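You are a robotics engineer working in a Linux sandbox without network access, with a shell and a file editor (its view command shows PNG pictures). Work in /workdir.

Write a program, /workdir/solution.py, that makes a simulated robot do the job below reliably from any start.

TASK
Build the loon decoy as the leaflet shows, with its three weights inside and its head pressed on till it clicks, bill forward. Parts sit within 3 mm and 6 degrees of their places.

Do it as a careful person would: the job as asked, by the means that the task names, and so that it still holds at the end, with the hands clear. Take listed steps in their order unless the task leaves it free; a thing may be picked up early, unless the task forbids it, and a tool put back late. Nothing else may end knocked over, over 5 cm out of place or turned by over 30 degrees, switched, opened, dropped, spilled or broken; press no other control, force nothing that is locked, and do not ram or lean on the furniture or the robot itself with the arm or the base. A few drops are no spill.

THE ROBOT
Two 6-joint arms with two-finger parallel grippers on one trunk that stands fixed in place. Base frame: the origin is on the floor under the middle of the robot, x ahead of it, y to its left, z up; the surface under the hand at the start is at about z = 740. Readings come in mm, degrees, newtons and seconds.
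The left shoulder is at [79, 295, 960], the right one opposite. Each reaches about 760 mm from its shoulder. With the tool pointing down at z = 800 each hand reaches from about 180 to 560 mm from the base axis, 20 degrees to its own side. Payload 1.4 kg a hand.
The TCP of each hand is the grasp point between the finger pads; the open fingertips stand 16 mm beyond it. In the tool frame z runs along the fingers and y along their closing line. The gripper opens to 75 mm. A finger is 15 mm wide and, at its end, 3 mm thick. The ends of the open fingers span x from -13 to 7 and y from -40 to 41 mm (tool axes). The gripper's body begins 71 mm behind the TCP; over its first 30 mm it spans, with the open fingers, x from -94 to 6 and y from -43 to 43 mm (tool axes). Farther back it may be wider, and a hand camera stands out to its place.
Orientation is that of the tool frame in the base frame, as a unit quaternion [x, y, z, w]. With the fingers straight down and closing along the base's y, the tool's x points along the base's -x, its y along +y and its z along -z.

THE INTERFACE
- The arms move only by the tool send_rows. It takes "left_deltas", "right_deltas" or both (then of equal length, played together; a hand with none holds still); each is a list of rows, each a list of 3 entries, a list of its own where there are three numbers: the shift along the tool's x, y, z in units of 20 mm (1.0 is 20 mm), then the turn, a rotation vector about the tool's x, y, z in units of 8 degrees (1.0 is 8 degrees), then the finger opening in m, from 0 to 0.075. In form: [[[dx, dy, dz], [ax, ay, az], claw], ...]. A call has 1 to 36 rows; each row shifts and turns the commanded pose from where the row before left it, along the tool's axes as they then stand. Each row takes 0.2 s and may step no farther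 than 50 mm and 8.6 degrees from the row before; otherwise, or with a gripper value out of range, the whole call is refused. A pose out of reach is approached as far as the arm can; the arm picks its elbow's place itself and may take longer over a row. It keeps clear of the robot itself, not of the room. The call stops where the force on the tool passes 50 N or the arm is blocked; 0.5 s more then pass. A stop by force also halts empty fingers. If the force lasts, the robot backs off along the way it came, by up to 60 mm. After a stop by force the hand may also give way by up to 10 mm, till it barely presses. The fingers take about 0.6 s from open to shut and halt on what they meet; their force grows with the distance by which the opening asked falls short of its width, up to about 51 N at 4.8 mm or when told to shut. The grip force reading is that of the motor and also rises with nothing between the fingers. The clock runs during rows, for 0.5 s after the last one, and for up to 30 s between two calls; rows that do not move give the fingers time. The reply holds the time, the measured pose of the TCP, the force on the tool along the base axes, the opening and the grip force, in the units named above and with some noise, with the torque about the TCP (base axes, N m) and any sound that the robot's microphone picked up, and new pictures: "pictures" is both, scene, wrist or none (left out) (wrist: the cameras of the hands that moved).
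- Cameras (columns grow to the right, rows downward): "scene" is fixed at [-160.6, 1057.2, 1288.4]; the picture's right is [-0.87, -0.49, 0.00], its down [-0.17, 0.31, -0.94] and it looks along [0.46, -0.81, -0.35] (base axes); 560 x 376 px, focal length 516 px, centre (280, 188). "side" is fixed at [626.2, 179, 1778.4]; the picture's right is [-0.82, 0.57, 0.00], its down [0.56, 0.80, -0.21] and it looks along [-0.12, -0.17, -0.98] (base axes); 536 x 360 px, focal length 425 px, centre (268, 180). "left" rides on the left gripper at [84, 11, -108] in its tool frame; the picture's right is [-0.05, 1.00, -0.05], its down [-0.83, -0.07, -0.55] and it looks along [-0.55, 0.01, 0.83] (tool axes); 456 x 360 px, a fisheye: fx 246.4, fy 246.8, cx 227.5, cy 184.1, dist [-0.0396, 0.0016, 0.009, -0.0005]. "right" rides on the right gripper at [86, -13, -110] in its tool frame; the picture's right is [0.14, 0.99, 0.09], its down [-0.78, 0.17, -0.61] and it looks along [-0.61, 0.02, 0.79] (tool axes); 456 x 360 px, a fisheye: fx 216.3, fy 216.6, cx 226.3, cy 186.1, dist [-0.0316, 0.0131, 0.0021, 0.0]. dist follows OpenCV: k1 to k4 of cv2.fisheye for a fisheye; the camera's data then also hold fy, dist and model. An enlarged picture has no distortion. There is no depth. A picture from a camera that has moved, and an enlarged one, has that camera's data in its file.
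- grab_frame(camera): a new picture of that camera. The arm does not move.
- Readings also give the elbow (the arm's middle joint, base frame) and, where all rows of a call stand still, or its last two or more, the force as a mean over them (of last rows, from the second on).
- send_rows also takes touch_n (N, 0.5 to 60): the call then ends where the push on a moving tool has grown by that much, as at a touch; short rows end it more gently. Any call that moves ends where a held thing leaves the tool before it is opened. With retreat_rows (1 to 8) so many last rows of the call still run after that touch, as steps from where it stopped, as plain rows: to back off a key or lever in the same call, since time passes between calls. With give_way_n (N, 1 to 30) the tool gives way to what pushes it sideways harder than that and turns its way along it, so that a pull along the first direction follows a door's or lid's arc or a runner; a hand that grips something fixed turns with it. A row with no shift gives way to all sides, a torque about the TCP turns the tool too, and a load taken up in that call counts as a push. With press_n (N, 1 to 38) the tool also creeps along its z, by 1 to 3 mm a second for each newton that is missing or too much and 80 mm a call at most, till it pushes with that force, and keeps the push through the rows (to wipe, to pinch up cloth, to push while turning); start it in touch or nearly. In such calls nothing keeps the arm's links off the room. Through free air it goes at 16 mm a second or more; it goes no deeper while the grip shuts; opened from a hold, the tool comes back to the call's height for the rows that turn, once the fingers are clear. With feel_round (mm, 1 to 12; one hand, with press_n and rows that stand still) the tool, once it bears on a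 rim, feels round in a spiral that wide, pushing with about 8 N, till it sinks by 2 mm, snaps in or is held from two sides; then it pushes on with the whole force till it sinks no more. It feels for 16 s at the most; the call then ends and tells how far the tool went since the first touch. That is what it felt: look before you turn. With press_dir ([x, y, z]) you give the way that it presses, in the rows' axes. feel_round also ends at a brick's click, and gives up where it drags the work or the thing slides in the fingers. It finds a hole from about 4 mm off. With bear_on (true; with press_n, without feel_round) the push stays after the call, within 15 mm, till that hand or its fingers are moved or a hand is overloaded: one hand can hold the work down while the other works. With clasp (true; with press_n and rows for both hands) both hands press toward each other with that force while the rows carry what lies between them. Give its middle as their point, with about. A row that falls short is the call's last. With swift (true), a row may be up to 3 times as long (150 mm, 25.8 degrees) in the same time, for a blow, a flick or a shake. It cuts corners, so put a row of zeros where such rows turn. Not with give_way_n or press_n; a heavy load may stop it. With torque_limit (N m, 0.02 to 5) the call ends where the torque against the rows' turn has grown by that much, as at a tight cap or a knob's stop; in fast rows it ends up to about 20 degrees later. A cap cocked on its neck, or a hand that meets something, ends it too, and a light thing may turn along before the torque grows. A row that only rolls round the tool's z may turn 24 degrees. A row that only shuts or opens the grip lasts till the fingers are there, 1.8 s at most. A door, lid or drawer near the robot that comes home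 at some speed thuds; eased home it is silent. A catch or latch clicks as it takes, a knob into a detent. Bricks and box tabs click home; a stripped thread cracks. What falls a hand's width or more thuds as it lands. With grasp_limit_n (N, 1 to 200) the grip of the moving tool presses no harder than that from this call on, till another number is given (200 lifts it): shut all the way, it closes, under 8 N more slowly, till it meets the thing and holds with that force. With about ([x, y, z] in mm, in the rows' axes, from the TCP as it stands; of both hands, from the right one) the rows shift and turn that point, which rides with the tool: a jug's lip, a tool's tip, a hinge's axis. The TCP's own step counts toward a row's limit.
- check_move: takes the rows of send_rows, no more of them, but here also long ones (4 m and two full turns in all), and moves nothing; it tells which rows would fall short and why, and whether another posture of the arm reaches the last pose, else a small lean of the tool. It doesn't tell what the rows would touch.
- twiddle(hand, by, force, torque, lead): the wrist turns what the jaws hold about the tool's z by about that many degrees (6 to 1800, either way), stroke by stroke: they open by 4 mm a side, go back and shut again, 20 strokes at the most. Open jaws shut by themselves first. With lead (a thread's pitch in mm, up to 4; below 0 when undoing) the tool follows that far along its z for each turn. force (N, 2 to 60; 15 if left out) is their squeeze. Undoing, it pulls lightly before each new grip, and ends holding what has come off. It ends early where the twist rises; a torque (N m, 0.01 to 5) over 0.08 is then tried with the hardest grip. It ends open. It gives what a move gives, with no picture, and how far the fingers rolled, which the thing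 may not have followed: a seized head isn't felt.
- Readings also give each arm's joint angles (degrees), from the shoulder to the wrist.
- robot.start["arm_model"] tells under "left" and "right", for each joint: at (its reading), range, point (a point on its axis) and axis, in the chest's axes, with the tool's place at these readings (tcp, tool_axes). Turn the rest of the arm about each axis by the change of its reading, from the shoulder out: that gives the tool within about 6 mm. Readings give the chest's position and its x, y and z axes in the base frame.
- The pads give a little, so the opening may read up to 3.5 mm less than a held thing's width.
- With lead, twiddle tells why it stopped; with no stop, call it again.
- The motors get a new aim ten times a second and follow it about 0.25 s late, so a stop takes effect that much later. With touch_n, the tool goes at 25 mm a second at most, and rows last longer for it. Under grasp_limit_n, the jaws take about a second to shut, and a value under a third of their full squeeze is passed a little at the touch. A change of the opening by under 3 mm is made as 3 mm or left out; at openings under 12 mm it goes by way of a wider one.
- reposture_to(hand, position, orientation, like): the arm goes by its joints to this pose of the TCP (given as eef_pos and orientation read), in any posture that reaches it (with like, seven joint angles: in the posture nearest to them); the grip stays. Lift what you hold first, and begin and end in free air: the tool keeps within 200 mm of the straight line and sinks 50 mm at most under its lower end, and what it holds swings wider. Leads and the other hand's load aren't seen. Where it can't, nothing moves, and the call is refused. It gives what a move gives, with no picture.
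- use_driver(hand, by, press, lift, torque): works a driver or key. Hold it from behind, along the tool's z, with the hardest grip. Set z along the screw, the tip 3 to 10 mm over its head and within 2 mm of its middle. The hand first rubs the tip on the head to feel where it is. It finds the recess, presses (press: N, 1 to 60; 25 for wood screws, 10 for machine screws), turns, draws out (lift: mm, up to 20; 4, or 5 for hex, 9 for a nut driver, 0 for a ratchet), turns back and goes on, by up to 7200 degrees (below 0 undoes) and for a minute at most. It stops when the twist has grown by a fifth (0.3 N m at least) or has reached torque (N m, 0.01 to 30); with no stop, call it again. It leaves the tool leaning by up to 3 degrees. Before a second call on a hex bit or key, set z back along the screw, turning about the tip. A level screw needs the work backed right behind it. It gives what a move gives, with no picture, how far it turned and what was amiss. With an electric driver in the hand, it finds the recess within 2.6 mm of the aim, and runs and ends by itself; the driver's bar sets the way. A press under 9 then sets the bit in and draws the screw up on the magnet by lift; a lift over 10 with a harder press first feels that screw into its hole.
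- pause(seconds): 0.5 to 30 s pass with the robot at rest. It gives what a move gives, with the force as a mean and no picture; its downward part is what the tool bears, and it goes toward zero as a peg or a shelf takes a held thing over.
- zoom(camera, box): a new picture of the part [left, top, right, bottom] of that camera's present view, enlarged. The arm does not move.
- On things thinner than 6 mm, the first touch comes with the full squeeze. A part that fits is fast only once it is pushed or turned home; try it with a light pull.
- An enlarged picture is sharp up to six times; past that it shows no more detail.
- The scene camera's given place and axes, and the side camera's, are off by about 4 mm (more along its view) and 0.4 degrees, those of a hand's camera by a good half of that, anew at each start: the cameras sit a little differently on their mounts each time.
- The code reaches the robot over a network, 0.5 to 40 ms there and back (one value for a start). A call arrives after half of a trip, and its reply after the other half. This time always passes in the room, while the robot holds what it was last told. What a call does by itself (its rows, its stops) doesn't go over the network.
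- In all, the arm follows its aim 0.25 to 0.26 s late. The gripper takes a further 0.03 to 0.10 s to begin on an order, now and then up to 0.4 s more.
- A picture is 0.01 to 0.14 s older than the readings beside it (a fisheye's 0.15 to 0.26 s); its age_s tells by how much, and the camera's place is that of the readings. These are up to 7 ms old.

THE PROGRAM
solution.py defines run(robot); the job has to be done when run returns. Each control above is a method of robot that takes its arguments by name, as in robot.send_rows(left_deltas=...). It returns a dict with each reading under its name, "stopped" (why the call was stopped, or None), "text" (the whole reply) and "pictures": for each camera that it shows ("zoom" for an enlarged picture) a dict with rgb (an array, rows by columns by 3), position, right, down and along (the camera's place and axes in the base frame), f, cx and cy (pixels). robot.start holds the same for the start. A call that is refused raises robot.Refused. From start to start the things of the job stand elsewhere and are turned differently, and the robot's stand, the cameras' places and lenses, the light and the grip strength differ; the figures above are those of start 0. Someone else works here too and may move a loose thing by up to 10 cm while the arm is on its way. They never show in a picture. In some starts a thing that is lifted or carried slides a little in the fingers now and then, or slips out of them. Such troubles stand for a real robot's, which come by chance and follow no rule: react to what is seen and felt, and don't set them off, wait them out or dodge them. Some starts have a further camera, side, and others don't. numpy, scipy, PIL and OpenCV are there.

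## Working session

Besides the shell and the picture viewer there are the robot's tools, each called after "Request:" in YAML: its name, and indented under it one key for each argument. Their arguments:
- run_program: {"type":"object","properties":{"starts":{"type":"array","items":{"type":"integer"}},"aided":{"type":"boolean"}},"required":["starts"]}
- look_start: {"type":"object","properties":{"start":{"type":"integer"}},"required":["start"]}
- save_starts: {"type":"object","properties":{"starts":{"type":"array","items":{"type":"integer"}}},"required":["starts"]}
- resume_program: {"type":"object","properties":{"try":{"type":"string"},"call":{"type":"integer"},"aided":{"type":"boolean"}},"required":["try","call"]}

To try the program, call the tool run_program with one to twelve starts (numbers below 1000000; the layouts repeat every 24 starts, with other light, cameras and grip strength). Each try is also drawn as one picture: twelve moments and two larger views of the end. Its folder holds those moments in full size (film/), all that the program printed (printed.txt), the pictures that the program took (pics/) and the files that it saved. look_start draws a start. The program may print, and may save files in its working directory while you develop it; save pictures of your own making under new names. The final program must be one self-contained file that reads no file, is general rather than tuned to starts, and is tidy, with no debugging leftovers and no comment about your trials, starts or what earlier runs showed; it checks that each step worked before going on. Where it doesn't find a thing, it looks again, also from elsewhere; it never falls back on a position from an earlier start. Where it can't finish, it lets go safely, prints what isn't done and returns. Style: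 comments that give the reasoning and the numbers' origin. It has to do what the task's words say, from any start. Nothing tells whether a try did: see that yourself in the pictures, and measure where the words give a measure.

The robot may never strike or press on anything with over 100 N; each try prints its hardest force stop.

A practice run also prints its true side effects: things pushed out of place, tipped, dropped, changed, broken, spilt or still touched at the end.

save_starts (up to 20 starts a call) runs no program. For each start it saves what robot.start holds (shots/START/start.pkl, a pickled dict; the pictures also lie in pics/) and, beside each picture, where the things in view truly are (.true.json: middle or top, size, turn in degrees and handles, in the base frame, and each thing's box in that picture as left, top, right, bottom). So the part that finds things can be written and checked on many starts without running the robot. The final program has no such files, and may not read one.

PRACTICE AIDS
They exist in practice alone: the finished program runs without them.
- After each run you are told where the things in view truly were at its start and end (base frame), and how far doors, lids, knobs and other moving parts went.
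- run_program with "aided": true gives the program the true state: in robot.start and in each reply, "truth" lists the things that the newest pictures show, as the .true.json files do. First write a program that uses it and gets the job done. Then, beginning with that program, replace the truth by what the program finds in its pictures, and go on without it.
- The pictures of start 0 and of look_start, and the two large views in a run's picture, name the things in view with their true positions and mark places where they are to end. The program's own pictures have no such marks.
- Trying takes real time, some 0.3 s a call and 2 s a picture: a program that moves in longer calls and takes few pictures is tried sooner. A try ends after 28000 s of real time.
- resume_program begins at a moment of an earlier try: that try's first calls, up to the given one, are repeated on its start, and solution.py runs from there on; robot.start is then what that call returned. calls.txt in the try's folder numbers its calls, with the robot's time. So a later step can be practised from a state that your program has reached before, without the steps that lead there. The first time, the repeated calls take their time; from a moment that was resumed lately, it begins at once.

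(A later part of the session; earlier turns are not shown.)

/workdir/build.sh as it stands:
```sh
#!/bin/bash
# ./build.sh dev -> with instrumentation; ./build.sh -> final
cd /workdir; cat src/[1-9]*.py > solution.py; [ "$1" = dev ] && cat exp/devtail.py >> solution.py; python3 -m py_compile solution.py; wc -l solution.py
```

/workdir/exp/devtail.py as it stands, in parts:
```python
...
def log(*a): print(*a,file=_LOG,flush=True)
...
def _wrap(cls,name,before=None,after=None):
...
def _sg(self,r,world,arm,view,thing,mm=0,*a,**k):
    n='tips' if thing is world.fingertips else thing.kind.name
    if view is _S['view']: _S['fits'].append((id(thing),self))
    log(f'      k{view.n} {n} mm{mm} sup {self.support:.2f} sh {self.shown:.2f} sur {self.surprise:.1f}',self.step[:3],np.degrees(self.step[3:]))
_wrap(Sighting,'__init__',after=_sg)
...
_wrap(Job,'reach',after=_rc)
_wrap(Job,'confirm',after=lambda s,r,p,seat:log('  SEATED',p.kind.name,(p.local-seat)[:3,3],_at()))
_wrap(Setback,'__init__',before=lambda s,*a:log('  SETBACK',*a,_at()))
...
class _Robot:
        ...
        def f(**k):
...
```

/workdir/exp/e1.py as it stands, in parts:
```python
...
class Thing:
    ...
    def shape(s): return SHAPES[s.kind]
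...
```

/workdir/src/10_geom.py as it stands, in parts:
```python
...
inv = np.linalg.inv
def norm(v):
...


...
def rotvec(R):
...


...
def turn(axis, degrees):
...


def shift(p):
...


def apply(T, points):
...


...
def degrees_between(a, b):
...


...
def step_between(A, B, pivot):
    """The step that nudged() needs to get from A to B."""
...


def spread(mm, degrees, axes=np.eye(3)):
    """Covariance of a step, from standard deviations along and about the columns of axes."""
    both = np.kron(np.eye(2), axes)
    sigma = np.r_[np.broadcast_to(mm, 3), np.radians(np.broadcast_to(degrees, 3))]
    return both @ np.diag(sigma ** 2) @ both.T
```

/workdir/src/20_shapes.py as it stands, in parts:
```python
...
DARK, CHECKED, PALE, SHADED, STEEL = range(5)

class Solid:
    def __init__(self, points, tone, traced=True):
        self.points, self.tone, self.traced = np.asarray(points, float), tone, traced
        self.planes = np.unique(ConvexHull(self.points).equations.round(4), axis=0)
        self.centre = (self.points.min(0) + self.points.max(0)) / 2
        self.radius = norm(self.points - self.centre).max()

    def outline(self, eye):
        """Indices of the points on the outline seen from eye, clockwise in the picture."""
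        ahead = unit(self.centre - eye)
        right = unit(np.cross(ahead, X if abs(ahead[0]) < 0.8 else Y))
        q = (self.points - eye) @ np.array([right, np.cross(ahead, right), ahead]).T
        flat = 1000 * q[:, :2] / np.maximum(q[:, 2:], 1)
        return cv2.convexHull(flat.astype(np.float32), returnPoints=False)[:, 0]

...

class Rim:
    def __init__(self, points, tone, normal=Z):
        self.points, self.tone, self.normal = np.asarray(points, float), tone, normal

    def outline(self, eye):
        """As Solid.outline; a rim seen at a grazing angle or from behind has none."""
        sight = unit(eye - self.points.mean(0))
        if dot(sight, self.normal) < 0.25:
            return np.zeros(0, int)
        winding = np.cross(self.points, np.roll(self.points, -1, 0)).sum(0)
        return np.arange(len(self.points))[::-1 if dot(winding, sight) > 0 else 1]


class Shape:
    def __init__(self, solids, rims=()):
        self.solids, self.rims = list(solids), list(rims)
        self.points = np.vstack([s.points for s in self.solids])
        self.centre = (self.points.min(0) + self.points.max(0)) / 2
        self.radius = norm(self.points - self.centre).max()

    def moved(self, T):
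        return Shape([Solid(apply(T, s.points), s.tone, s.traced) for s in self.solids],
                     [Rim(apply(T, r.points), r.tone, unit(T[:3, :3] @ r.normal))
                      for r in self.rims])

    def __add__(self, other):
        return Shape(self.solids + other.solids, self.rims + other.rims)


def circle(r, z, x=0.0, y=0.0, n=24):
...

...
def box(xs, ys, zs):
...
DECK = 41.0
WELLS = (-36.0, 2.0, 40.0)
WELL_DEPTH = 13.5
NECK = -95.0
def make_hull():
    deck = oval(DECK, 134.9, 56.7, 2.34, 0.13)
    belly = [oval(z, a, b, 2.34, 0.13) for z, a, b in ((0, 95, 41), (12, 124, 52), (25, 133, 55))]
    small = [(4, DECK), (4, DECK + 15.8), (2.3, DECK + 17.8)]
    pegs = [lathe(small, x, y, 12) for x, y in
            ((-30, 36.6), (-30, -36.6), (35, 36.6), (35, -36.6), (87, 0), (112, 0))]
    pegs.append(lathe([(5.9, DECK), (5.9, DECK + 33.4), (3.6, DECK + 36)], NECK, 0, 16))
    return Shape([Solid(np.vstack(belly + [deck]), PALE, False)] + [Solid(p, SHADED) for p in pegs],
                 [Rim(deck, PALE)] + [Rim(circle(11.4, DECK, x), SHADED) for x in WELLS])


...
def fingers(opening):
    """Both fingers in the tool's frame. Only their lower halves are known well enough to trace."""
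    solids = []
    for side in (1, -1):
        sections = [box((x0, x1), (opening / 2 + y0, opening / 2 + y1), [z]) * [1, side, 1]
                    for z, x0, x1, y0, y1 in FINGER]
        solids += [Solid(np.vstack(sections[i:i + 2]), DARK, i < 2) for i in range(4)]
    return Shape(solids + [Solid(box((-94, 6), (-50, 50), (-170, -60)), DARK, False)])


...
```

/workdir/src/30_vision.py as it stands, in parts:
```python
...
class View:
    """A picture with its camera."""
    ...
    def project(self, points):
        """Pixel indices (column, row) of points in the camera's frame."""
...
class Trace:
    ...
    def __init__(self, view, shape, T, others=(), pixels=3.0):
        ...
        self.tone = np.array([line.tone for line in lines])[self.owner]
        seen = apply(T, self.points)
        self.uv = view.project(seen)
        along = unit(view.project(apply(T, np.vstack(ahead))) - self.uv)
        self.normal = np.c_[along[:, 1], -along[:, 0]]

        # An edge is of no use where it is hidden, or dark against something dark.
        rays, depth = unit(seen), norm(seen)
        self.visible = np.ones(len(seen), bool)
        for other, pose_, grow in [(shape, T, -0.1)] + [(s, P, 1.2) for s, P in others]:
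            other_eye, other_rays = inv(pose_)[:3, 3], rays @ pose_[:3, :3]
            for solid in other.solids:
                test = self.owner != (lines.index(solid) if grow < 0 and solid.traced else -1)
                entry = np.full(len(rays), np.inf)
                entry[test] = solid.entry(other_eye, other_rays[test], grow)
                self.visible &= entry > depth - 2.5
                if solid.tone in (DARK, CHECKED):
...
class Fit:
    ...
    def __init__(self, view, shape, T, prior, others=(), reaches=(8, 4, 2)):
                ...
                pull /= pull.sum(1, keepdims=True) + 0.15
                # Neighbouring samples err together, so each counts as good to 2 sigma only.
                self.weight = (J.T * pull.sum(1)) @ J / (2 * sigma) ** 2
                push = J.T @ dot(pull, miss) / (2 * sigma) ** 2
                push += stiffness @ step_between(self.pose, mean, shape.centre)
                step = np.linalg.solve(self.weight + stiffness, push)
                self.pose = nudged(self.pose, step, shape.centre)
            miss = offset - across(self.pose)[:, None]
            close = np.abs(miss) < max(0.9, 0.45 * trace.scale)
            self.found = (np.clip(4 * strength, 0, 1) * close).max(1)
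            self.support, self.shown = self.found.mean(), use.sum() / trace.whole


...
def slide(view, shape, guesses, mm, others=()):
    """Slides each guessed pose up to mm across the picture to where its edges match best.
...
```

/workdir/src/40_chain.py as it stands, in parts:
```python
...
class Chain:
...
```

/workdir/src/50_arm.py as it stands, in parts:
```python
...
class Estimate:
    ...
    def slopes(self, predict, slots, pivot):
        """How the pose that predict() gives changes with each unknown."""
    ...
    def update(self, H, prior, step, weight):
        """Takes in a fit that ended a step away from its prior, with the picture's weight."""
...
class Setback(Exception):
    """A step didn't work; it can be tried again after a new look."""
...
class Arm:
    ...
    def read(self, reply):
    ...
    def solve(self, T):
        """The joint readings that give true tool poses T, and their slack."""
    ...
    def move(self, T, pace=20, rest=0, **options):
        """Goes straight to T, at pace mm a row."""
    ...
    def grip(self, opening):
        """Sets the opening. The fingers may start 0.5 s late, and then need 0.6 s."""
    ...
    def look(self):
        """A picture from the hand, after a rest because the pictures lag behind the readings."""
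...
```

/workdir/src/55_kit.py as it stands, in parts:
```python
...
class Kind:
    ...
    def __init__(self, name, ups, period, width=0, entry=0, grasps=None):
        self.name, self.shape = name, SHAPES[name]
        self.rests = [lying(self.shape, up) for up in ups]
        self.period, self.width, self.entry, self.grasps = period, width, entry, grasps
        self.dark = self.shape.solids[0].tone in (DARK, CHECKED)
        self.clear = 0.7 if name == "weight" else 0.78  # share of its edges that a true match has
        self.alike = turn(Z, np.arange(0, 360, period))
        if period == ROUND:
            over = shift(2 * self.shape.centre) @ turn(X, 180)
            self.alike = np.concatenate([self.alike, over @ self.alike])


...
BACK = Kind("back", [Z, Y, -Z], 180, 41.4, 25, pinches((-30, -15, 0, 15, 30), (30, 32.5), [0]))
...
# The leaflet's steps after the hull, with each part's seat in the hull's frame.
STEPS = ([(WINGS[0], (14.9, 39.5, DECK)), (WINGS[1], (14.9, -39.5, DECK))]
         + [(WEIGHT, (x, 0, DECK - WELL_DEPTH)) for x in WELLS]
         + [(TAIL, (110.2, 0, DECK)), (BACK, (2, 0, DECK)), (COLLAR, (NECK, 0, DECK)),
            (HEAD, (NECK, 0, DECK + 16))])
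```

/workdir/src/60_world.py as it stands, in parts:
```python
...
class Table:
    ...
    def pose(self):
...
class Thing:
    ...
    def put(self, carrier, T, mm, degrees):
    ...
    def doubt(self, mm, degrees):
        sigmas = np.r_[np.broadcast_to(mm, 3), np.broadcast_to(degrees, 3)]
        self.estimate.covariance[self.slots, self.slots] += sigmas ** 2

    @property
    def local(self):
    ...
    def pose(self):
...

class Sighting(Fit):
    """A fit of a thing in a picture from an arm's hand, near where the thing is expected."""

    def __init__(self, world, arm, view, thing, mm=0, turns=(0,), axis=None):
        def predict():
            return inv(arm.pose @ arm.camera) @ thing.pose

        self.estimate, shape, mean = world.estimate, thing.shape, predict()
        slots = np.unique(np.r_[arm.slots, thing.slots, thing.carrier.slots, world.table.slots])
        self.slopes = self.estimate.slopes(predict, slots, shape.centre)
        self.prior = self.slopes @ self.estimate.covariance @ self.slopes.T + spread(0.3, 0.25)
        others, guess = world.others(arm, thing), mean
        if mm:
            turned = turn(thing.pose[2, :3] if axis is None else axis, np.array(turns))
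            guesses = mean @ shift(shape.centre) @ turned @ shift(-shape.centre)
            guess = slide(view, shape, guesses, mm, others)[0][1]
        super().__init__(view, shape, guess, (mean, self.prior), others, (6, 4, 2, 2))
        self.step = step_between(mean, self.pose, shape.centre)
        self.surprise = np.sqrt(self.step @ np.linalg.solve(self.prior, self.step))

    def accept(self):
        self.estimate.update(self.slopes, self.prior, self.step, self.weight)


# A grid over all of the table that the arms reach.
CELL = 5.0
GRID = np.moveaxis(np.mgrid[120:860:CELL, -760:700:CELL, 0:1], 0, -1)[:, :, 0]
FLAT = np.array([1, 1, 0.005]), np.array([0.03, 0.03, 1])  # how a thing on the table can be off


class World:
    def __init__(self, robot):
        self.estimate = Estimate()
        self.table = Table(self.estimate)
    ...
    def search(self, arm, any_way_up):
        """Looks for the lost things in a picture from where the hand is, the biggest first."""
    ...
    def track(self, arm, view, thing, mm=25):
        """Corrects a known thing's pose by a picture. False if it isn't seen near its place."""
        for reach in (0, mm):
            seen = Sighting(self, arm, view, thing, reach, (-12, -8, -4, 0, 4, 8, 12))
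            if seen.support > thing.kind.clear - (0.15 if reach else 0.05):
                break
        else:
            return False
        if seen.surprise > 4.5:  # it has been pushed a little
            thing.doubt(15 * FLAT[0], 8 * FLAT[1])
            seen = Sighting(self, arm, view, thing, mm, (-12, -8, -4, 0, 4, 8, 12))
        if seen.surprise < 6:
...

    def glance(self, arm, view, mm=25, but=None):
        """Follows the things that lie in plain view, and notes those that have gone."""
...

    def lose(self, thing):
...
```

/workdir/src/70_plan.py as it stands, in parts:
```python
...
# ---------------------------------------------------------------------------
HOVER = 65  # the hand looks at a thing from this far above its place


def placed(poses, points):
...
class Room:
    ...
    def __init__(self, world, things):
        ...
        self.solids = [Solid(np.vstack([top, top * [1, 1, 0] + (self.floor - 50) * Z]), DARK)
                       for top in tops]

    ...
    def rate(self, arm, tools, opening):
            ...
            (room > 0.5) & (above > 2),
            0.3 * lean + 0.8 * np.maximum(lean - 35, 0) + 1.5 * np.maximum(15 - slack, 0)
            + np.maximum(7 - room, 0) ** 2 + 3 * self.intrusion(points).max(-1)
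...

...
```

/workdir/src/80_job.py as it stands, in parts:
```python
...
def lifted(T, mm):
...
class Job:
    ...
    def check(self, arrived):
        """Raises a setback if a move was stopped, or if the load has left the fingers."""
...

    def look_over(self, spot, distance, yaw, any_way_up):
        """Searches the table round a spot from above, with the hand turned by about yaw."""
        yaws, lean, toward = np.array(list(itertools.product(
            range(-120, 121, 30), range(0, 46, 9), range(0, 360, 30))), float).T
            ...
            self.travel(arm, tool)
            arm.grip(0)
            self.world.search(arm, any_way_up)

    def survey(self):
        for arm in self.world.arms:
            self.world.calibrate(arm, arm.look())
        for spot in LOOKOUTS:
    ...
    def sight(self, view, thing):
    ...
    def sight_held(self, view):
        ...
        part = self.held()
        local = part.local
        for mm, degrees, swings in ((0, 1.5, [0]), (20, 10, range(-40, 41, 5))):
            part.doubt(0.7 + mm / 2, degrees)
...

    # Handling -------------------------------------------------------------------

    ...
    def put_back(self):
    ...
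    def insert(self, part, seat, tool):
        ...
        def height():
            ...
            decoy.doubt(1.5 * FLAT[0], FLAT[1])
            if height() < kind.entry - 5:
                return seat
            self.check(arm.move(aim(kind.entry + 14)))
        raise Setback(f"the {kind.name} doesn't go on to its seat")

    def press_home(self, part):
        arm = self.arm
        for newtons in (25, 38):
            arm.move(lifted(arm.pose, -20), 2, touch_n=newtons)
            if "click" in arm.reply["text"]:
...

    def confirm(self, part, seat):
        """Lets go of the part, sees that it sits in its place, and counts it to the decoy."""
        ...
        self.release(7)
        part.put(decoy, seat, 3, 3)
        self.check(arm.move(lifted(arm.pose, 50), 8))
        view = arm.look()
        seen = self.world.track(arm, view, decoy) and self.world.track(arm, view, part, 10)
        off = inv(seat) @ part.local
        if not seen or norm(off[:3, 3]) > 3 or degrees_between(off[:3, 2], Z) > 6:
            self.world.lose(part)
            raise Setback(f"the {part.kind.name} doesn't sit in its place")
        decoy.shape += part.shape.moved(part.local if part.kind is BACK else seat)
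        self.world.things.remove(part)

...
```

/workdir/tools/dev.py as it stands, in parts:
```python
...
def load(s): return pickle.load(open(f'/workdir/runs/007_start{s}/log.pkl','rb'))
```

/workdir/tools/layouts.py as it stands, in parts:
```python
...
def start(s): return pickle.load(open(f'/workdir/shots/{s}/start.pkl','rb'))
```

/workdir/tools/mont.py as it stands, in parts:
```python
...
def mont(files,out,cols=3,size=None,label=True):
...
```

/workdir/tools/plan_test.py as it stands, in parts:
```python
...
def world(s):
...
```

View /workdir/v/a.png

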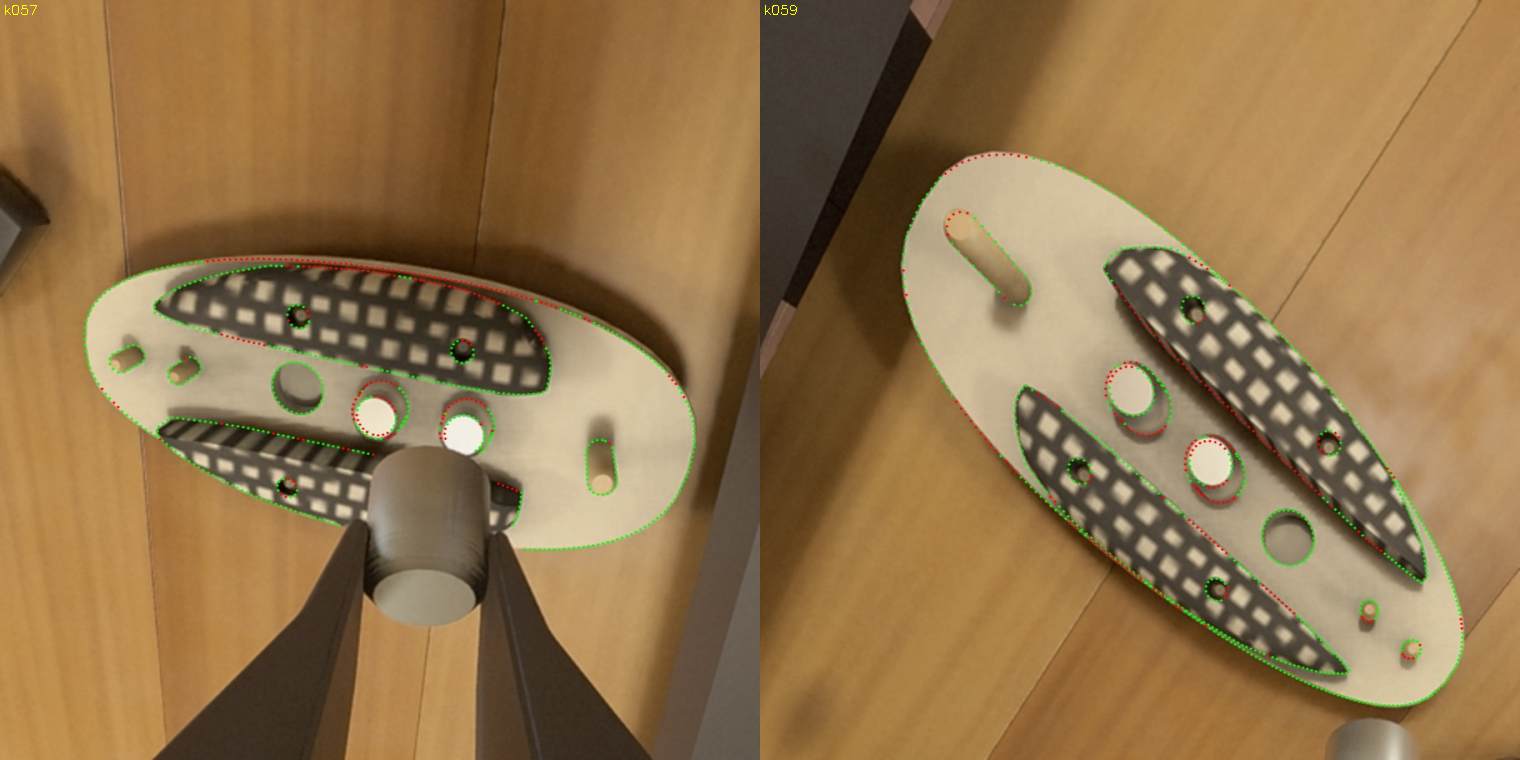

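```bash
cd /workdir && cat > tools/ed.py <<'E'
def sub(f,*pairs):
    import glob
    p=glob.glob(f'/workdir/src/{f}*.py')[0] if f[0].isdigit() else '/workdir/'+f
    s=open(p).read()
    for a,b in zip(pairs[::2],pairs[1::2]):
        assert s.count(a)==1,(p,s.count(a),a[:80])
        s=s.replace(a,b)
    open(p,'w').write(s)
E
python3 - <<'E'
exec(open('tools/ed.py').read())
sub('20',"""class Solid:
    def __init__(self, points, tone, traced=True):
        self.points, self.tone, self.traced = np.asarray(points, float), tone, traced
""","""class Solid:
    \"\"\"Its outline is known well enough to be traced only above the height known_from.\"\"\"

    def __init__(self, points, tone, known_from=-np.inf):
        self.points, self.tone, self.known_from = np.asarray(points, float), tone, known_from
        self.traced = self.points[:, 2].max() > known_from
""","""class Rim:
    def""","""class Rim:
    known_from = -np.inf

    def""","s.tone, s.traced)","s.tone, s.known_from)",
"""    def __init__(self, solids, rims=()):
        self.solids, self.rims = list(solids), list(rims)
""","""    \"\"\"A thing's solids and rims; its true edges lie within tolerance mm of theirs.\"\"\"

    def __init__(self, solids, rims=(), tolerance=0.45):
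        self.solids, self.rims, self.tolerance = list(solids), list(rims), tolerance
""","self.rims + other.rims)","self.rims + other.rims, tolerance=0.8)",
"""    return Shape([Solid(np.vstack(belly + [deck]), PALE, False)] + [Solid(p, SHADED) for p in pegs],
                 [Rim(deck, PALE)] + [Rim(circle(11.4, DECK, x), SHADED) for x in WELLS])
""","""    body = Solid(np.vstack(belly + [deck]), PALE, DECK - 0.5)
    return Shape([body] + [Solid(peg, SHADED) for peg in pegs],
                 [Rim(circle(11.4, DECK, x), SHADED) for x in WELLS])
""","DARK, i < 2) for","DARK, -23.5) for","(-170, -60)), DARK, False)","(-170, -60)), DARK, 0)","WELL_DEPTH = 13.5","WELL_DEPTH = 12.8")
sub('30',"self.visible = np.ones(len(seen), bool)","self.visible = self.points[:, 2] > np.array([line.known_from for line in lines])[self.owner]",
"max(0.9, 0.45 * trace.scale)","max(0.9, shape.tolerance * trace.scale)")
sub('55','0.7 if name == "weight" else 0.78','0.7 if name in ("weight", "hull") else 0.78',"(14.9, 39.5, DECK)","(14.6, 39.1, DECK)","(14.9, -39.5, DECK)","(14.6, -39.1, DECK)")
sub('exp/devtail.py',"_wrap(Job,'confirm',","_wrap(Job,'press_home',after=lambda s,r,p:log('  PRESS',(inv(s.decoy.pose)@p.pose)[:3,3],s.arm.reply[s.arm.side+'_wrist_force'],{k:v for k,v in s.arm.reply.items() if not k.startswith(('left','right','chest','text','pic'))}))\n_wrap(Job,'confirm',")
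E
./build.sh dev
```

```text
1658 solution.py
```

Request:
run_program:
  starts: [20]
  aided: true

```text
start 20: the program ran to its end; ended at 617 s after 437 calls; force stops 0; side effects: none; picture: runs/014_start20/film.png
truly, at the start (base frame, mm): decoy hull middle [307.0, -22.0, 772.0], turned -5.0 degrees; decoy wing middle [528.0, 214.0, 745.0], turned -77.0 degrees; decoy wing middle [353.0, 178.0, 745.0], turned -65.0 degrees; ballast weight middle [496.0, -203.0, 747.0], turned -123.0 degrees; ballast weight middle [457.0, -340.0, 747.0], turned 1.0 degrees; ballast weight middle [306.0, -258.0, 747.0], turned -101.0 degrees; decoy back middle [629.0, 55.0, 756.0], turned 82.0 degrees; decoy tail middle [511.0, -60.0, 745.0], turned 49.0 degrees; striped collar middle [257.0, -267.0, 741.0], turned -56.0 degrees; decoy head middle [501.0, -501.0, 746.0], turned -88.0 degrees; reel rung middle [466.0, 322.0, 763.0], turned -65.0 degrees; reel rung middle [396.0, 381.0, 763.0], turned -37.0 degrees; reel rung middle [548.0, 343.0, 763.0], turned -96.0 degrees; reel rung middle [473.0, 408.0, 763.0], turned -114.0 degrees
truly, at the end (base frame, mm): decoy hull middle [307.0, -22.0, 772.0], turned -5.0 degrees; decoy wing middle [325.0, 15.0, 785.0], turned -5.0 degrees; decoy wing middle [318.0, -62.0, 785.0], turned -6.0 degrees; ballast weight middle [271.0, -19.0, 775.0], turned -82.0 degrees; ballast weight middle [308.0, -22.0, 775.0], turned 12.0 degrees; ballast weight middle [347.0, -25.0, 775.0], turned -59.0 degrees; decoy back middle [308.0, -21.0, 796.0], turned -5.0 degrees; decoy tail middle [419.0, -32.0, 785.0], turned -5.0 degrees; striped collar middle [257.0, -267.0, 741.0], turned -56.0 degrees; decoy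 head middle [501.0, -501.0, 746.0], turned -88.0 degrees; reel rung middle [396.0, 381.0, 763.0], turned -37.0 degrees; reel wall plate middle [470.0, 568.0, 796.0], turned -88.0 degrees; reel rung middle [473.0, 408.0, 763.0], turned -114.0 degrees
Trying again: the hull isn't where it was
Trying again: the back doesn't sit in its place
Not finished: the back is nowhere to be seen. Still to fit: back, collar, head.
```

```bash
cd /workdir; awk '/ADVANCE tail/{f=1} f{print} /doesn.t sit/{exit}' runs/014_start20/log.txt | cut -c1-170
```

```text
ADVANCE tail [c219 cpu19]
  pick right [508. -64. 735.] yaw 49 tilt 0 | tool [506. -67. 758.] yaw 49 tilt 10 roll -0 pad [-2.  0. 13.] slack 37 [c219 cpu19]
      k58 tips mm8 sup 0.95 sh 0.87 sur 0.5 [-0.2  0.   0. ] [-0.  -0.1  0. ]
      k58 back mm0 sup 0.95 sh 0.83 sur 0.6 [ 0.4 -0.6 -0.2] [-0.1 -0.  -0.3]
      k58 tail mm0 sup 0.81 sh 1.00 sur 0.9 [-0.2  0.8 -0.1] [ 0.1  0.1 -0.2]
      k59 tail mm0 sup 0.76 sh 1.00 sur 0.5 [ 0.1 -0.2 -0. ] [-0.   0.2  0.1]
    reach True [ 0.3 -0.   1.4] F [-0.6, -0.5, 0.7]
      k60 tail mm0 sup 1.00 sh 0.67 sur 1.3 [-0.3  0.2  2.7] [-0.1  0.5  0. ]
    width 38.4
  insert tool [412. -36. 799.] yaw -6 tilt 10 slack 46 [c230 cpu19]
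      k61 tail mm0 sup 1.00 sh 0.77 sur 0.3 [-0.   0.   0.1] [0.4 0.1 0. ]
      k61 hull mm0 sup 0.81 sh 0.40 sur 1.1 [-0.9  2.5  0.4] [ 0.1 -0.   0. ]
      k62 tail mm0 sup 0.84 sh 0.68 sur 0.3 [-0.2 -0.   0.2] [ 0.   0.1 -0.1]
      k62 hull mm0 sup 0.80 sh 0.38 sur 1.3 [ 0.2  0.1 -0.2] [-0.4  0.1 -0.2]
    reach True [-0.3  0.2  3.2] in hull [109.8   0.2  45.7] F [0.4, -0.7, 0.6]
      k63 hull mm0 sup 0.79 sh 0.40 sur 1.0 [-0.3  0.9  0.3] [-0.1 -0.1 -0. ]
      k63 tail mm0 sup 0.80 sh 0.98 sur 0.5 [1.  0.3 0.1] [ 0.5 -0.3  0.6]
  SEATED tail [1.1 0.4 0.1] [c250 cpu20]
ADVANCE back [c250 cpu20]
  pick right [627.  53. 736.] yaw 82 tilt 0 | tool [621.  15. 778.] yaw 90 tilt 51 roll -7 pad [-30.    0.   32.5] slack 10 [c250 cpu20]
      k64 tips mm8 sup 0.80 sh 1.00 sur 0.5 [-0.   0.   0.2] [ 0.  -0.1 -0. ]
      k64 back mm0 sup 0.40 sh 1.00 sur 2.3 [ 1.4 -3.8  3.7] [-0.9 -0.6  0.1]
      k64 back mm25 sup 0.91 sh 1.00 sur 3.7 [ 0.1 -7.9  4.9] [-1.2 -0.2  0. ]
      k65 back mm0 sup 0.93 sh 1.00 sur 0.6 [-0.2 -0.4 -0.3] [ 0.   0.2 -0.1]
    reach True [-0.9 -0.4 -0.7] F [3.9, 0.3, -1.1]
      k66 back mm0 sup 0.97 sh 0.82 sur 2.5 [ 0.5  1.  -2.4] [7.2 1.3 0.2]
    width 41.4
  insert tool [269. -18. 823.] yaw 3 tilt 51 slack 36 [c266 cpu20]
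      k67 back mm0 sup 0.72 sh 0.64 sur 2.0 [-0.6  1.3  1. ] [-1.1 -1.6  1.1]
      k67 back mm20 sup 0.75 sh 0.56 sur 0.5 [-0.4 -3.8  1.8] [ 1.3 -1.4 -3.8]
      k67 hull mm0 sup 0.73 sh 0.63 sur 1.3 [-1.3  2.1  1.4] [ 0.2 -0.3  0.2]
      k68 back mm0 sup 0.70 sh 0.56 sur 1.5 [ 0.4  1.6 -0.5] [-1.4 -0.2  1.3]
      k68 back mm20 sup 0.76 sh 0.55 sur 0.7 [ 0.8 -3.7 -0.9] [-1.1  3.1 -4.1]
      k68 hull mm0 sup 0.22 sh 0.63 sur 1.1 [-1.3 -0.2 -0.2] [0.  0.  0.3]
      k68 hull mm25 sup 0.14 sh 0.64 sur 3.8 [ 1.8 -9.2 -1.2] [-1.   0.4  0.5]
    LOSE hull
  SETBACK the hull isn't where it was [c277 cpu21]
ADVANCE back [c278 cpu21]
  look_over [303.3 -23.  735.7] 340 0 True [c278 cpu21]
      k69 collar mm0 sup 0.94 sh 1.00 sur 1.0 [ 4.5 -0.8  1.6] [-0.2 -0.5 -0.3]
  look_over [303.3 -23.  735.7] 400 90 True [c282 cpu26]
      k71 hull mm6 sup 0.70 sh 0.51 sur 1.0 [-0.7 -0.7  0.9] [ 0.   0.2 -0.3]
    FOUND hull [305. -24. 736.] yaw -5 tilt 0
      k72 back mm0 sup 0.48 sh 0.80 sur 1.6 [2.3 1.1 0.5] [-2.  -1.8  0.6]
      k72 back mm20 sup 0.89 sh 0.83 sur 0.8 [ 0.2  5.2 -0.7] [-2.  -3.7  5.4]
  set_down [392. 214. 735.] yaw 5 tilt 4 | tool [350. 214. 774.] yaw 17 tilt 53 [c290 cpu29]
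    reach False [2.8 1.7 5.1] in hull [ 66.6 248.1  10.2] F [-3.3, -5.5, 6.4]
ADVANCE back [c295 cpu29]
  pick left [393. 217. 736.] yaw 5 tilt 0 | tool [393. 217. 778.] yaw 5 tilt 0 roll 0 pad [ 0.   0.  32.5] slack 47 [c295 cpu29]
      k73 tips mm8 sup 0.95 sh 1.00 sur 0.6 [-0.2 -0.   0.1] [-0.1 -0.   0. ]
      k73 back mm0 sup 1.00 sh 1.00 sur 1.5 [-1.4  2.4 -0.7] [0.2 0.2 6.3]
      k74 back mm0 sup 0.97 sh 1.00 sur 1.3 [-0.3  0.3 -0.7] [0.1 0.3 0. ]
    reach True [ 1.5 -0.8  2.6] F [0.6, -0.8, 0.8]
      k75 back mm0 sup 0.99 sh 0.76 sur 0.5 [-0.2  0.3  0.6] [ 0.6  0.8 -0.1]
    width 40.3
  insert tool [307. -25. 822.] yaw -5 tilt 1 slack 32 [c313 cpu30]
      k76 back mm0 sup 1.00 sh 0.32 sur 0.2 [-0.  -0.1 -0.1] [-0.1  0.   0.1]
      k76 hull mm0 sup 0.87 sh 0.32 sur 1.8 [0.5 1.1 1.4] [-0.6  0.   0. ]
      k77 back mm0 sup 0.94 sh 0.27 sur 0.2 [0.1 0.1 0.1] [-0.1  0.1 -0.1]
      k77 hull mm0 sup 0.84 sh 0.33 sur 1.4 [-0.4 -0.5  0.3] [-0.5  0.1 -0.2]
      k78 back mm0 sup 0.94 sh 0.21 sur 0.1 [-0.1  0.1  0. ] [-0.2  0.  -0. ]
      k78 hull mm0 sup 0.81 sh 0.34 sur 3.3 [-0.9 -1.5  0.6] [-0.8  0.  -0.3]
    reach True [-0.8  0.4  1. ] in hull [ 1.2  0.3 43.6] F [-0.6, 1.3, 0.1]
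      k79 hull mm0 sup 0.80 sh 0.46 sur 1.0 [-0.6 -0.3  0.4] [ 0.1  0.1 -0.2]
      k79 back mm0 sup 0.71 sh 0.24 sur 1.1 [-0.9  0.3  0.2] [-0.3  0.1  3. ]
      k79 back mm10 sup 0.37 sh 0.42 sur 1.4 [-0.5 -2.6 -1.1] [ 3.7  0.8 -0.8]
    LOSE back
  SETBACK the back doesn't sit in its place [c339 cpu30]
```

```bash
cd /workdir && cd runs/014_start20 && python3 ../../tools/mont.py ../../v/a.png 2 700x552 k067.jpg k068.jpg k078.jpg k079.jpg
```

```text
(no output)
```

View /workdir/v/a.png

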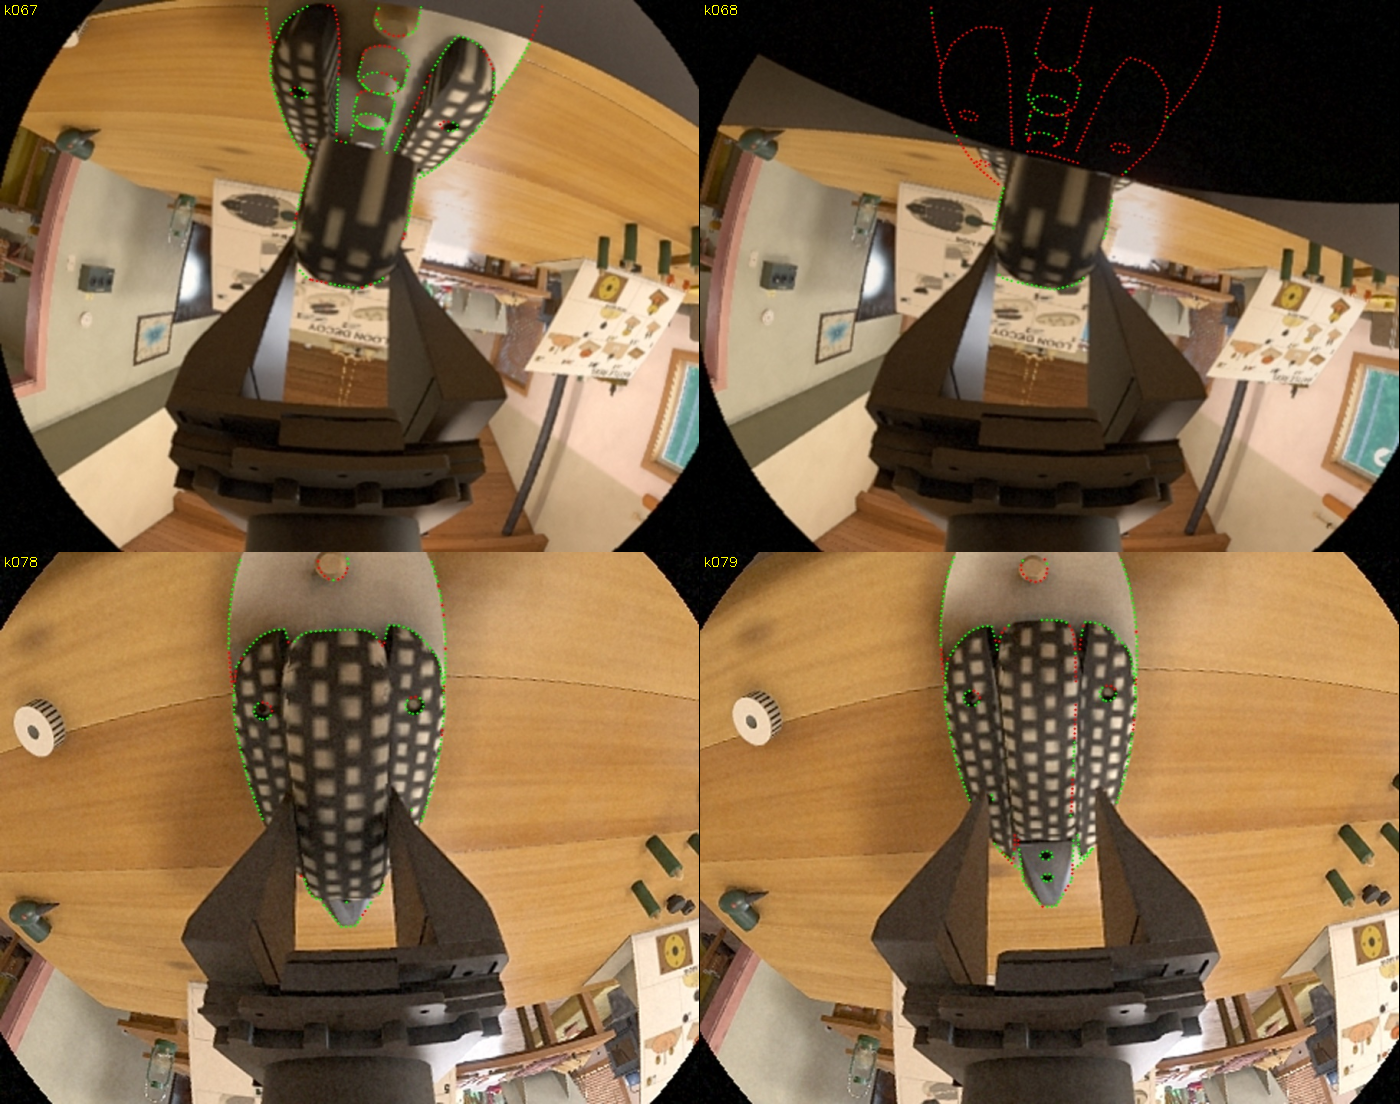

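```bash
cd /workdir && cat > tools/plat.py <<'E'
exec(open('/workdir/tools/dev.py').read())
st,rec=pickle.load(open('runs/014_start20/rec.pkl','rb'))
X1,Y1,Z1,Z0=map(float,sys.argv[1:5])
pics=[st['pictures']['scene']]+[pickle.load(open('shots/0/start.pkl','rb'))['pictures']['side']]
W=[p for n,r,t in rec for k,p in r['pictures'].items() if k!='zoom']
pics+=[W[1],W[2]]
ims=[]
for p in pics:
    v=View(p); im=cv2.resize(np.uint8(255*(np.float32(p['rgb'])[:,:,::-1]/255)**.6),None,fx=2,fy=2)
    for z in (Z1,Z0):
        P=np.vstack([np.linspace(a,b,40) for a,b in (((-50,Y1,z),(X1,Y1,z)),((X1,Y1,z),(X1,-Y1,z)),((X1,-Y1,z),(-50,-Y1,z)))])
        for u in v.project(apply(inv(v.pose),P)): cv2.circle(im,tuple((u*2).astype(int)),1,(0,255,0) if z==Z1 else (0,0,255),-1)
    ims.append(im)
mont(ims,'v/a.png',2,(700,500))
print(Chain(st,'left').point, Chain(st,'right').point[0])
E
python3 tools/plat.py 140 375 890 740
```

```text
[[  59.8  300.   919.2]
 [  76.1  288.5  960.1]
 [ 160.8  228.8 1202.9]
 [ 367.    83.6 1206.3]
 [ 399.5   60.7 1132.4]
 [ 367.2   83.2 1097. ]] [  59.8 -300.   919.2]
```

View /workdir/v/a.png

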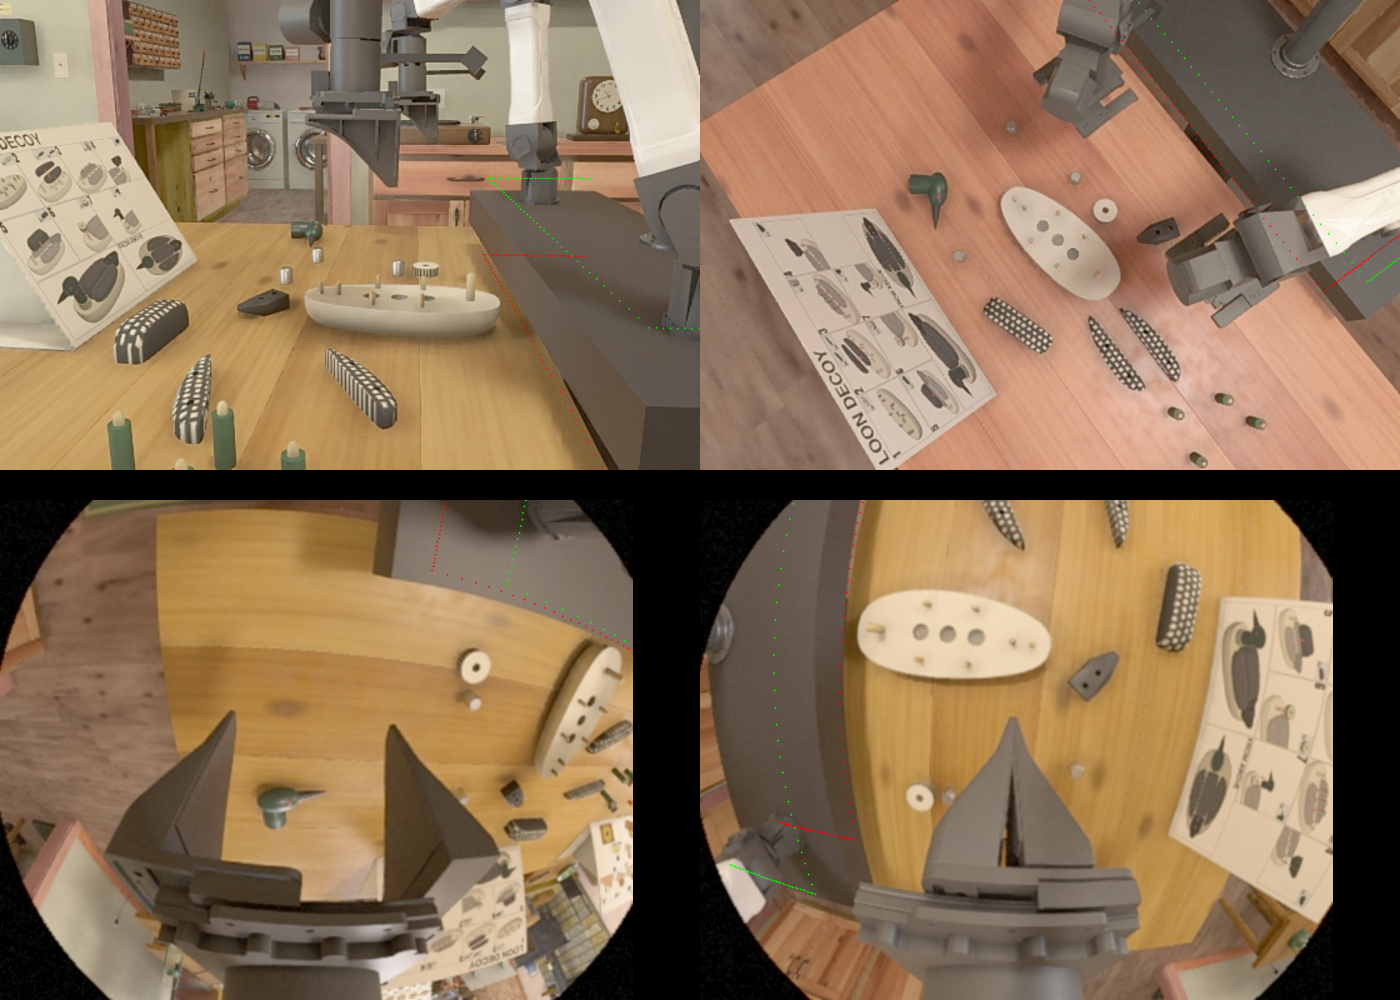

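```bash
cd /workdir && cat > /tmp/p.py <<'E'
exec(open('/workdir/tools/dev.py').read())
from scipy.optimize import least_squares
st,rec=pickle.load(open('runs/014_start20/rec.pkl','rb'))
v=View(st['pictures']['scene'])
W=[p for n,r,t in rec for k,p in r['pictures'].items() if k!='zoom']; w=View(W[1])
def f(p): return np.r_[(v.project(apply(inv(v.pose),np.array([[p[0],-p[1],p[2]],p])))-np.array([[469,190],[646,406]])/1.25).ravel(), 0.1*(w.project(apply(inv(w.pose),np.array([p[0],-p[1],p[2]])))-np.array([392,76])*360/500)]
r=least_squares(f,[150,380,870]); print(r.x,r.fun)
E
python3 /tmp/p.py
```

```text
[162.6  434.59 860.71] [ 1.45 -1.44 -0.4   0.51  1.24  1.05]
```

```bash
cd /workdir && python3 - <<'E'
exec(open('tools/ed.py').read())
import re
s=open('src/60_world.py').read()
a=s.index('class Sighting'); b=s.index('# A grid over')
s=s[:a]+'''class Sighting(Fit):
    """A fit of a thing in a picture from an arm's hand, up to mm from where it is expected.

    moved holds the mm and degrees by which the thing may have been disturbed since it was seen.
    """

    def __init__(self, world, arm, view, thing, mm=0, turns=(0,), moved=(0, 0)):
        def predict():
            return inv(arm.pose @ arm.camera) @ thing.pose

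        self.estimate, self.thing, self.moved = world.estimate, thing, moved
        shape, mean = thing.shape, predict()
        slots = np.unique(np.r_[arm.slots, thing.slots, thing.carrier.slots, world.table.slots])
        self.slopes = self.estimate.slopes(predict, slots, shape.centre)
        extra = self.slopes[:, thing.slots] * sigmas_of(*moved)
        self.prior = (self.slopes @ self.estimate.covariance @ self.slopes.T + extra @ extra.T
                      + spread(0.3, 0.25))
        others, guess = world.others(arm, thing), mean
        if mm:
            # A held thing swings about the fingers' closing line, any other about the upright.
            axis = thing.local[1, :3] if thing.carrier is arm else thing.pose[2, :3]
            guesses = mean @ shift(shape.centre) @ turn(axis, np.array(turns)) @ shift(-shape.centre)
            guess = slide(view, shape, guesses, mm, others)[0][1]
        super().__init__(view, shape, guess, (mean, self.prior), others, (6, 4, 2, 2))
        self.step = step_between(mean, self.pose, shape.centre)
        self.surprise = np.sqrt(self.step @ np.linalg.solve(self.prior, self.step))

    def accept(self):
        self.thing.doubt(*self.moved)
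        self.estimate.update(self.slopes, self.prior, self.step, self.weight)


'''+s[b:]
a=s.index('        for reach in (0, mm):'); b=s.index('    def glance')
s=s[:a]+'''        if thing.carrier is arm:
            turns, moved = range(-40, 41, 5), ((10, 1, 10), (3, 14, 3))
        else:
            turns, moved = range(-12, 13, 4), (15 * FLAT[0], 8 * FLAT[1])
        # It is where it was, or the arm is further off than thought, or it has moved. The less
        # likely cases have to fit better.
        best, score = None, 0.56
        for case, handicap in (((), 0), ((mm, turns), 0.03), ((mm, turns, moved), 0.1)):
            if score < thing.kind.clear + 0.02:
                seen = Sighting(self, arm, view, thing, *case)
                if seen.support - handicap > score and seen.surprise < 5:
                    best, score = seen, seen.support - handicap
        if best:
            best.accept()
        return bool(best)

'''+s[b:]
s=s.replace("""        sigmas = np.r_[np.broadcast_to(mm, 3), np.broadcast_to(degrees, 3)]
        self.estimate.covariance[self.slots, self.slots] += sigmas ** 2
""","""        self.estimate.covariance[self.slots, self.slots] += sigmas_of(mm, degrees) ** 2
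""")
open('src/60_world.py','w').write(s)
sub('10','''def spread(mm''','''def sigmas_of(mm, degrees):
    return np.r_[np.broadcast_to(mm, 3), np.broadcast_to(degrees, 3)]


def spread(mm''','''    sigma = np.r_[np.broadcast_to(mm, 3), np.radians(np.broadcast_to(degrees, 3))]
    return both @ np.diag(sigma ** 2) @ both.T''','''    return both @ np.diag(sigmas_of(mm, np.radians(degrees)) ** 2) @ both.T''')
sub('70',"""from this far above its place
""","""from this far above its place
STAND = box((-200, 168), (-443, 443), [868])  # the top of the robot's own stand, with 8 mm to spare
""","for top in tops]","for top in tops + [STAND]]",
"0.3 * lean + 0.8 * np.maximum(lean - 35, 0) +","0.3 * lean + 0.1 * np.maximum(lean - 28, 0) ** 2 +")
s=open('src/80_job.py').read()
a=s.index('        local = part.local\n'); b=s.index('    # Handling')
s=s[:a]+'''        part.doubt((0.7, 0.3, 0.7), (0.5, 1.5, 0.5))
        if not self.world.track(self.arm, view, part, 20):
            self.put_back()
            raise Setback(f"the {part.kind.name} isn't properly in the fingers")

'''+s[b:]
open('src/80_job.py','w').write(s)
sub('80','''    def look_over(self, spot, distance, yaw, any_way_up):
        """Searches the table round a spot from above, with the hand turned by about yaw."""
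''','''    def hover_over(self, spot, distance, yaw):
        """Aims a hand's camera at a spot of the table from above, turned by about yaw."""
''','''            arm.grip(0)
            self.world.search(arm, any_way_up)
''','''            arm.grip(0)

    def look_over(self, spot, distance, yaw, any_way_up):
        self.hover_over(spot, distance, yaw)
        self.world.search(self.arm, any_way_up)
''',
'''            if height() < kind.entry - 5:
                return seat
''','''            if height() < kind.entry - 5:
                view = arm.look()
                self.sight(view, decoy)
                self.world.track(arm, view, part, 20)
                off = inv(decoy.pose @ seat) @ part.pose
                if (norm(off[:2, 3]) < 4 and height() < kind.entry - 4
                        and degrees_between(off[:3, 2], Z) < 8):
                    return seat
''',
'''        part.put(decoy, seat, 3, 3)
        self.check(arm.move(lifted(arm.pose, 50), 8))
        view = arm.look()
        seen = self.world.track(arm, view, decoy) and self.world.track(arm, view, part, 10)
        off = inv(seat) @ part.local
        if not seen or norm(off[:3, 3]) > 3 or degrees_between(off[:3, 2], Z) > 6:
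            self.world.lose(part)
            raise Setback(f"the {part.kind.name} doesn't sit in its place")
        decoy.shape += part.shape.moved(part.local if part.kind is BACK else seat)
''','''        part.put(decoy, seat, 0, 0)
        self.check(arm.move(lifted(arm.pose, 50), 8))
        for yaw in (0, 80, -80, None):
            if self.sits(part, seat):
                break
            if yaw is None:
                self.world.lose(part)
                raise Setback(f"the {part.kind.name} doesn't sit in its place")
            self.hover_over(part.pose[:3, 3], 320, yaw)
        decoy.shape += part.shape.moved(seat)
''',
'''    def confirm(self''','''    def sits(self, part, seat):
        """Whether a new picture shows the part within the task's 3 mm and 6 degrees of its seat."""
        arm, view = self.arm, self.arm.look()
        part.put(self.decoy, seat, (1, 1, 3), 3)
        if not (self.world.track(arm, view, self.decoy) and self.world.track(arm, view, part, 10)):
            return False
        off = inv(seat) @ part.local
        return norm(off[:3, 3]) < 3 and np.degrees(norm(rotvec(off[:3, :3]))) < 6

    def confirm(self''')
sub('55',"(110.2, 0, DECK)","(110.6, 0, DECK)")
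sub('exp/devtail.py',"mm{mm} sup","mm{mm}{'L' if len(a)>1 else ''} sup".replace("'",'"'))
E
./build.sh dev
```

```text
1687 solution.py
```

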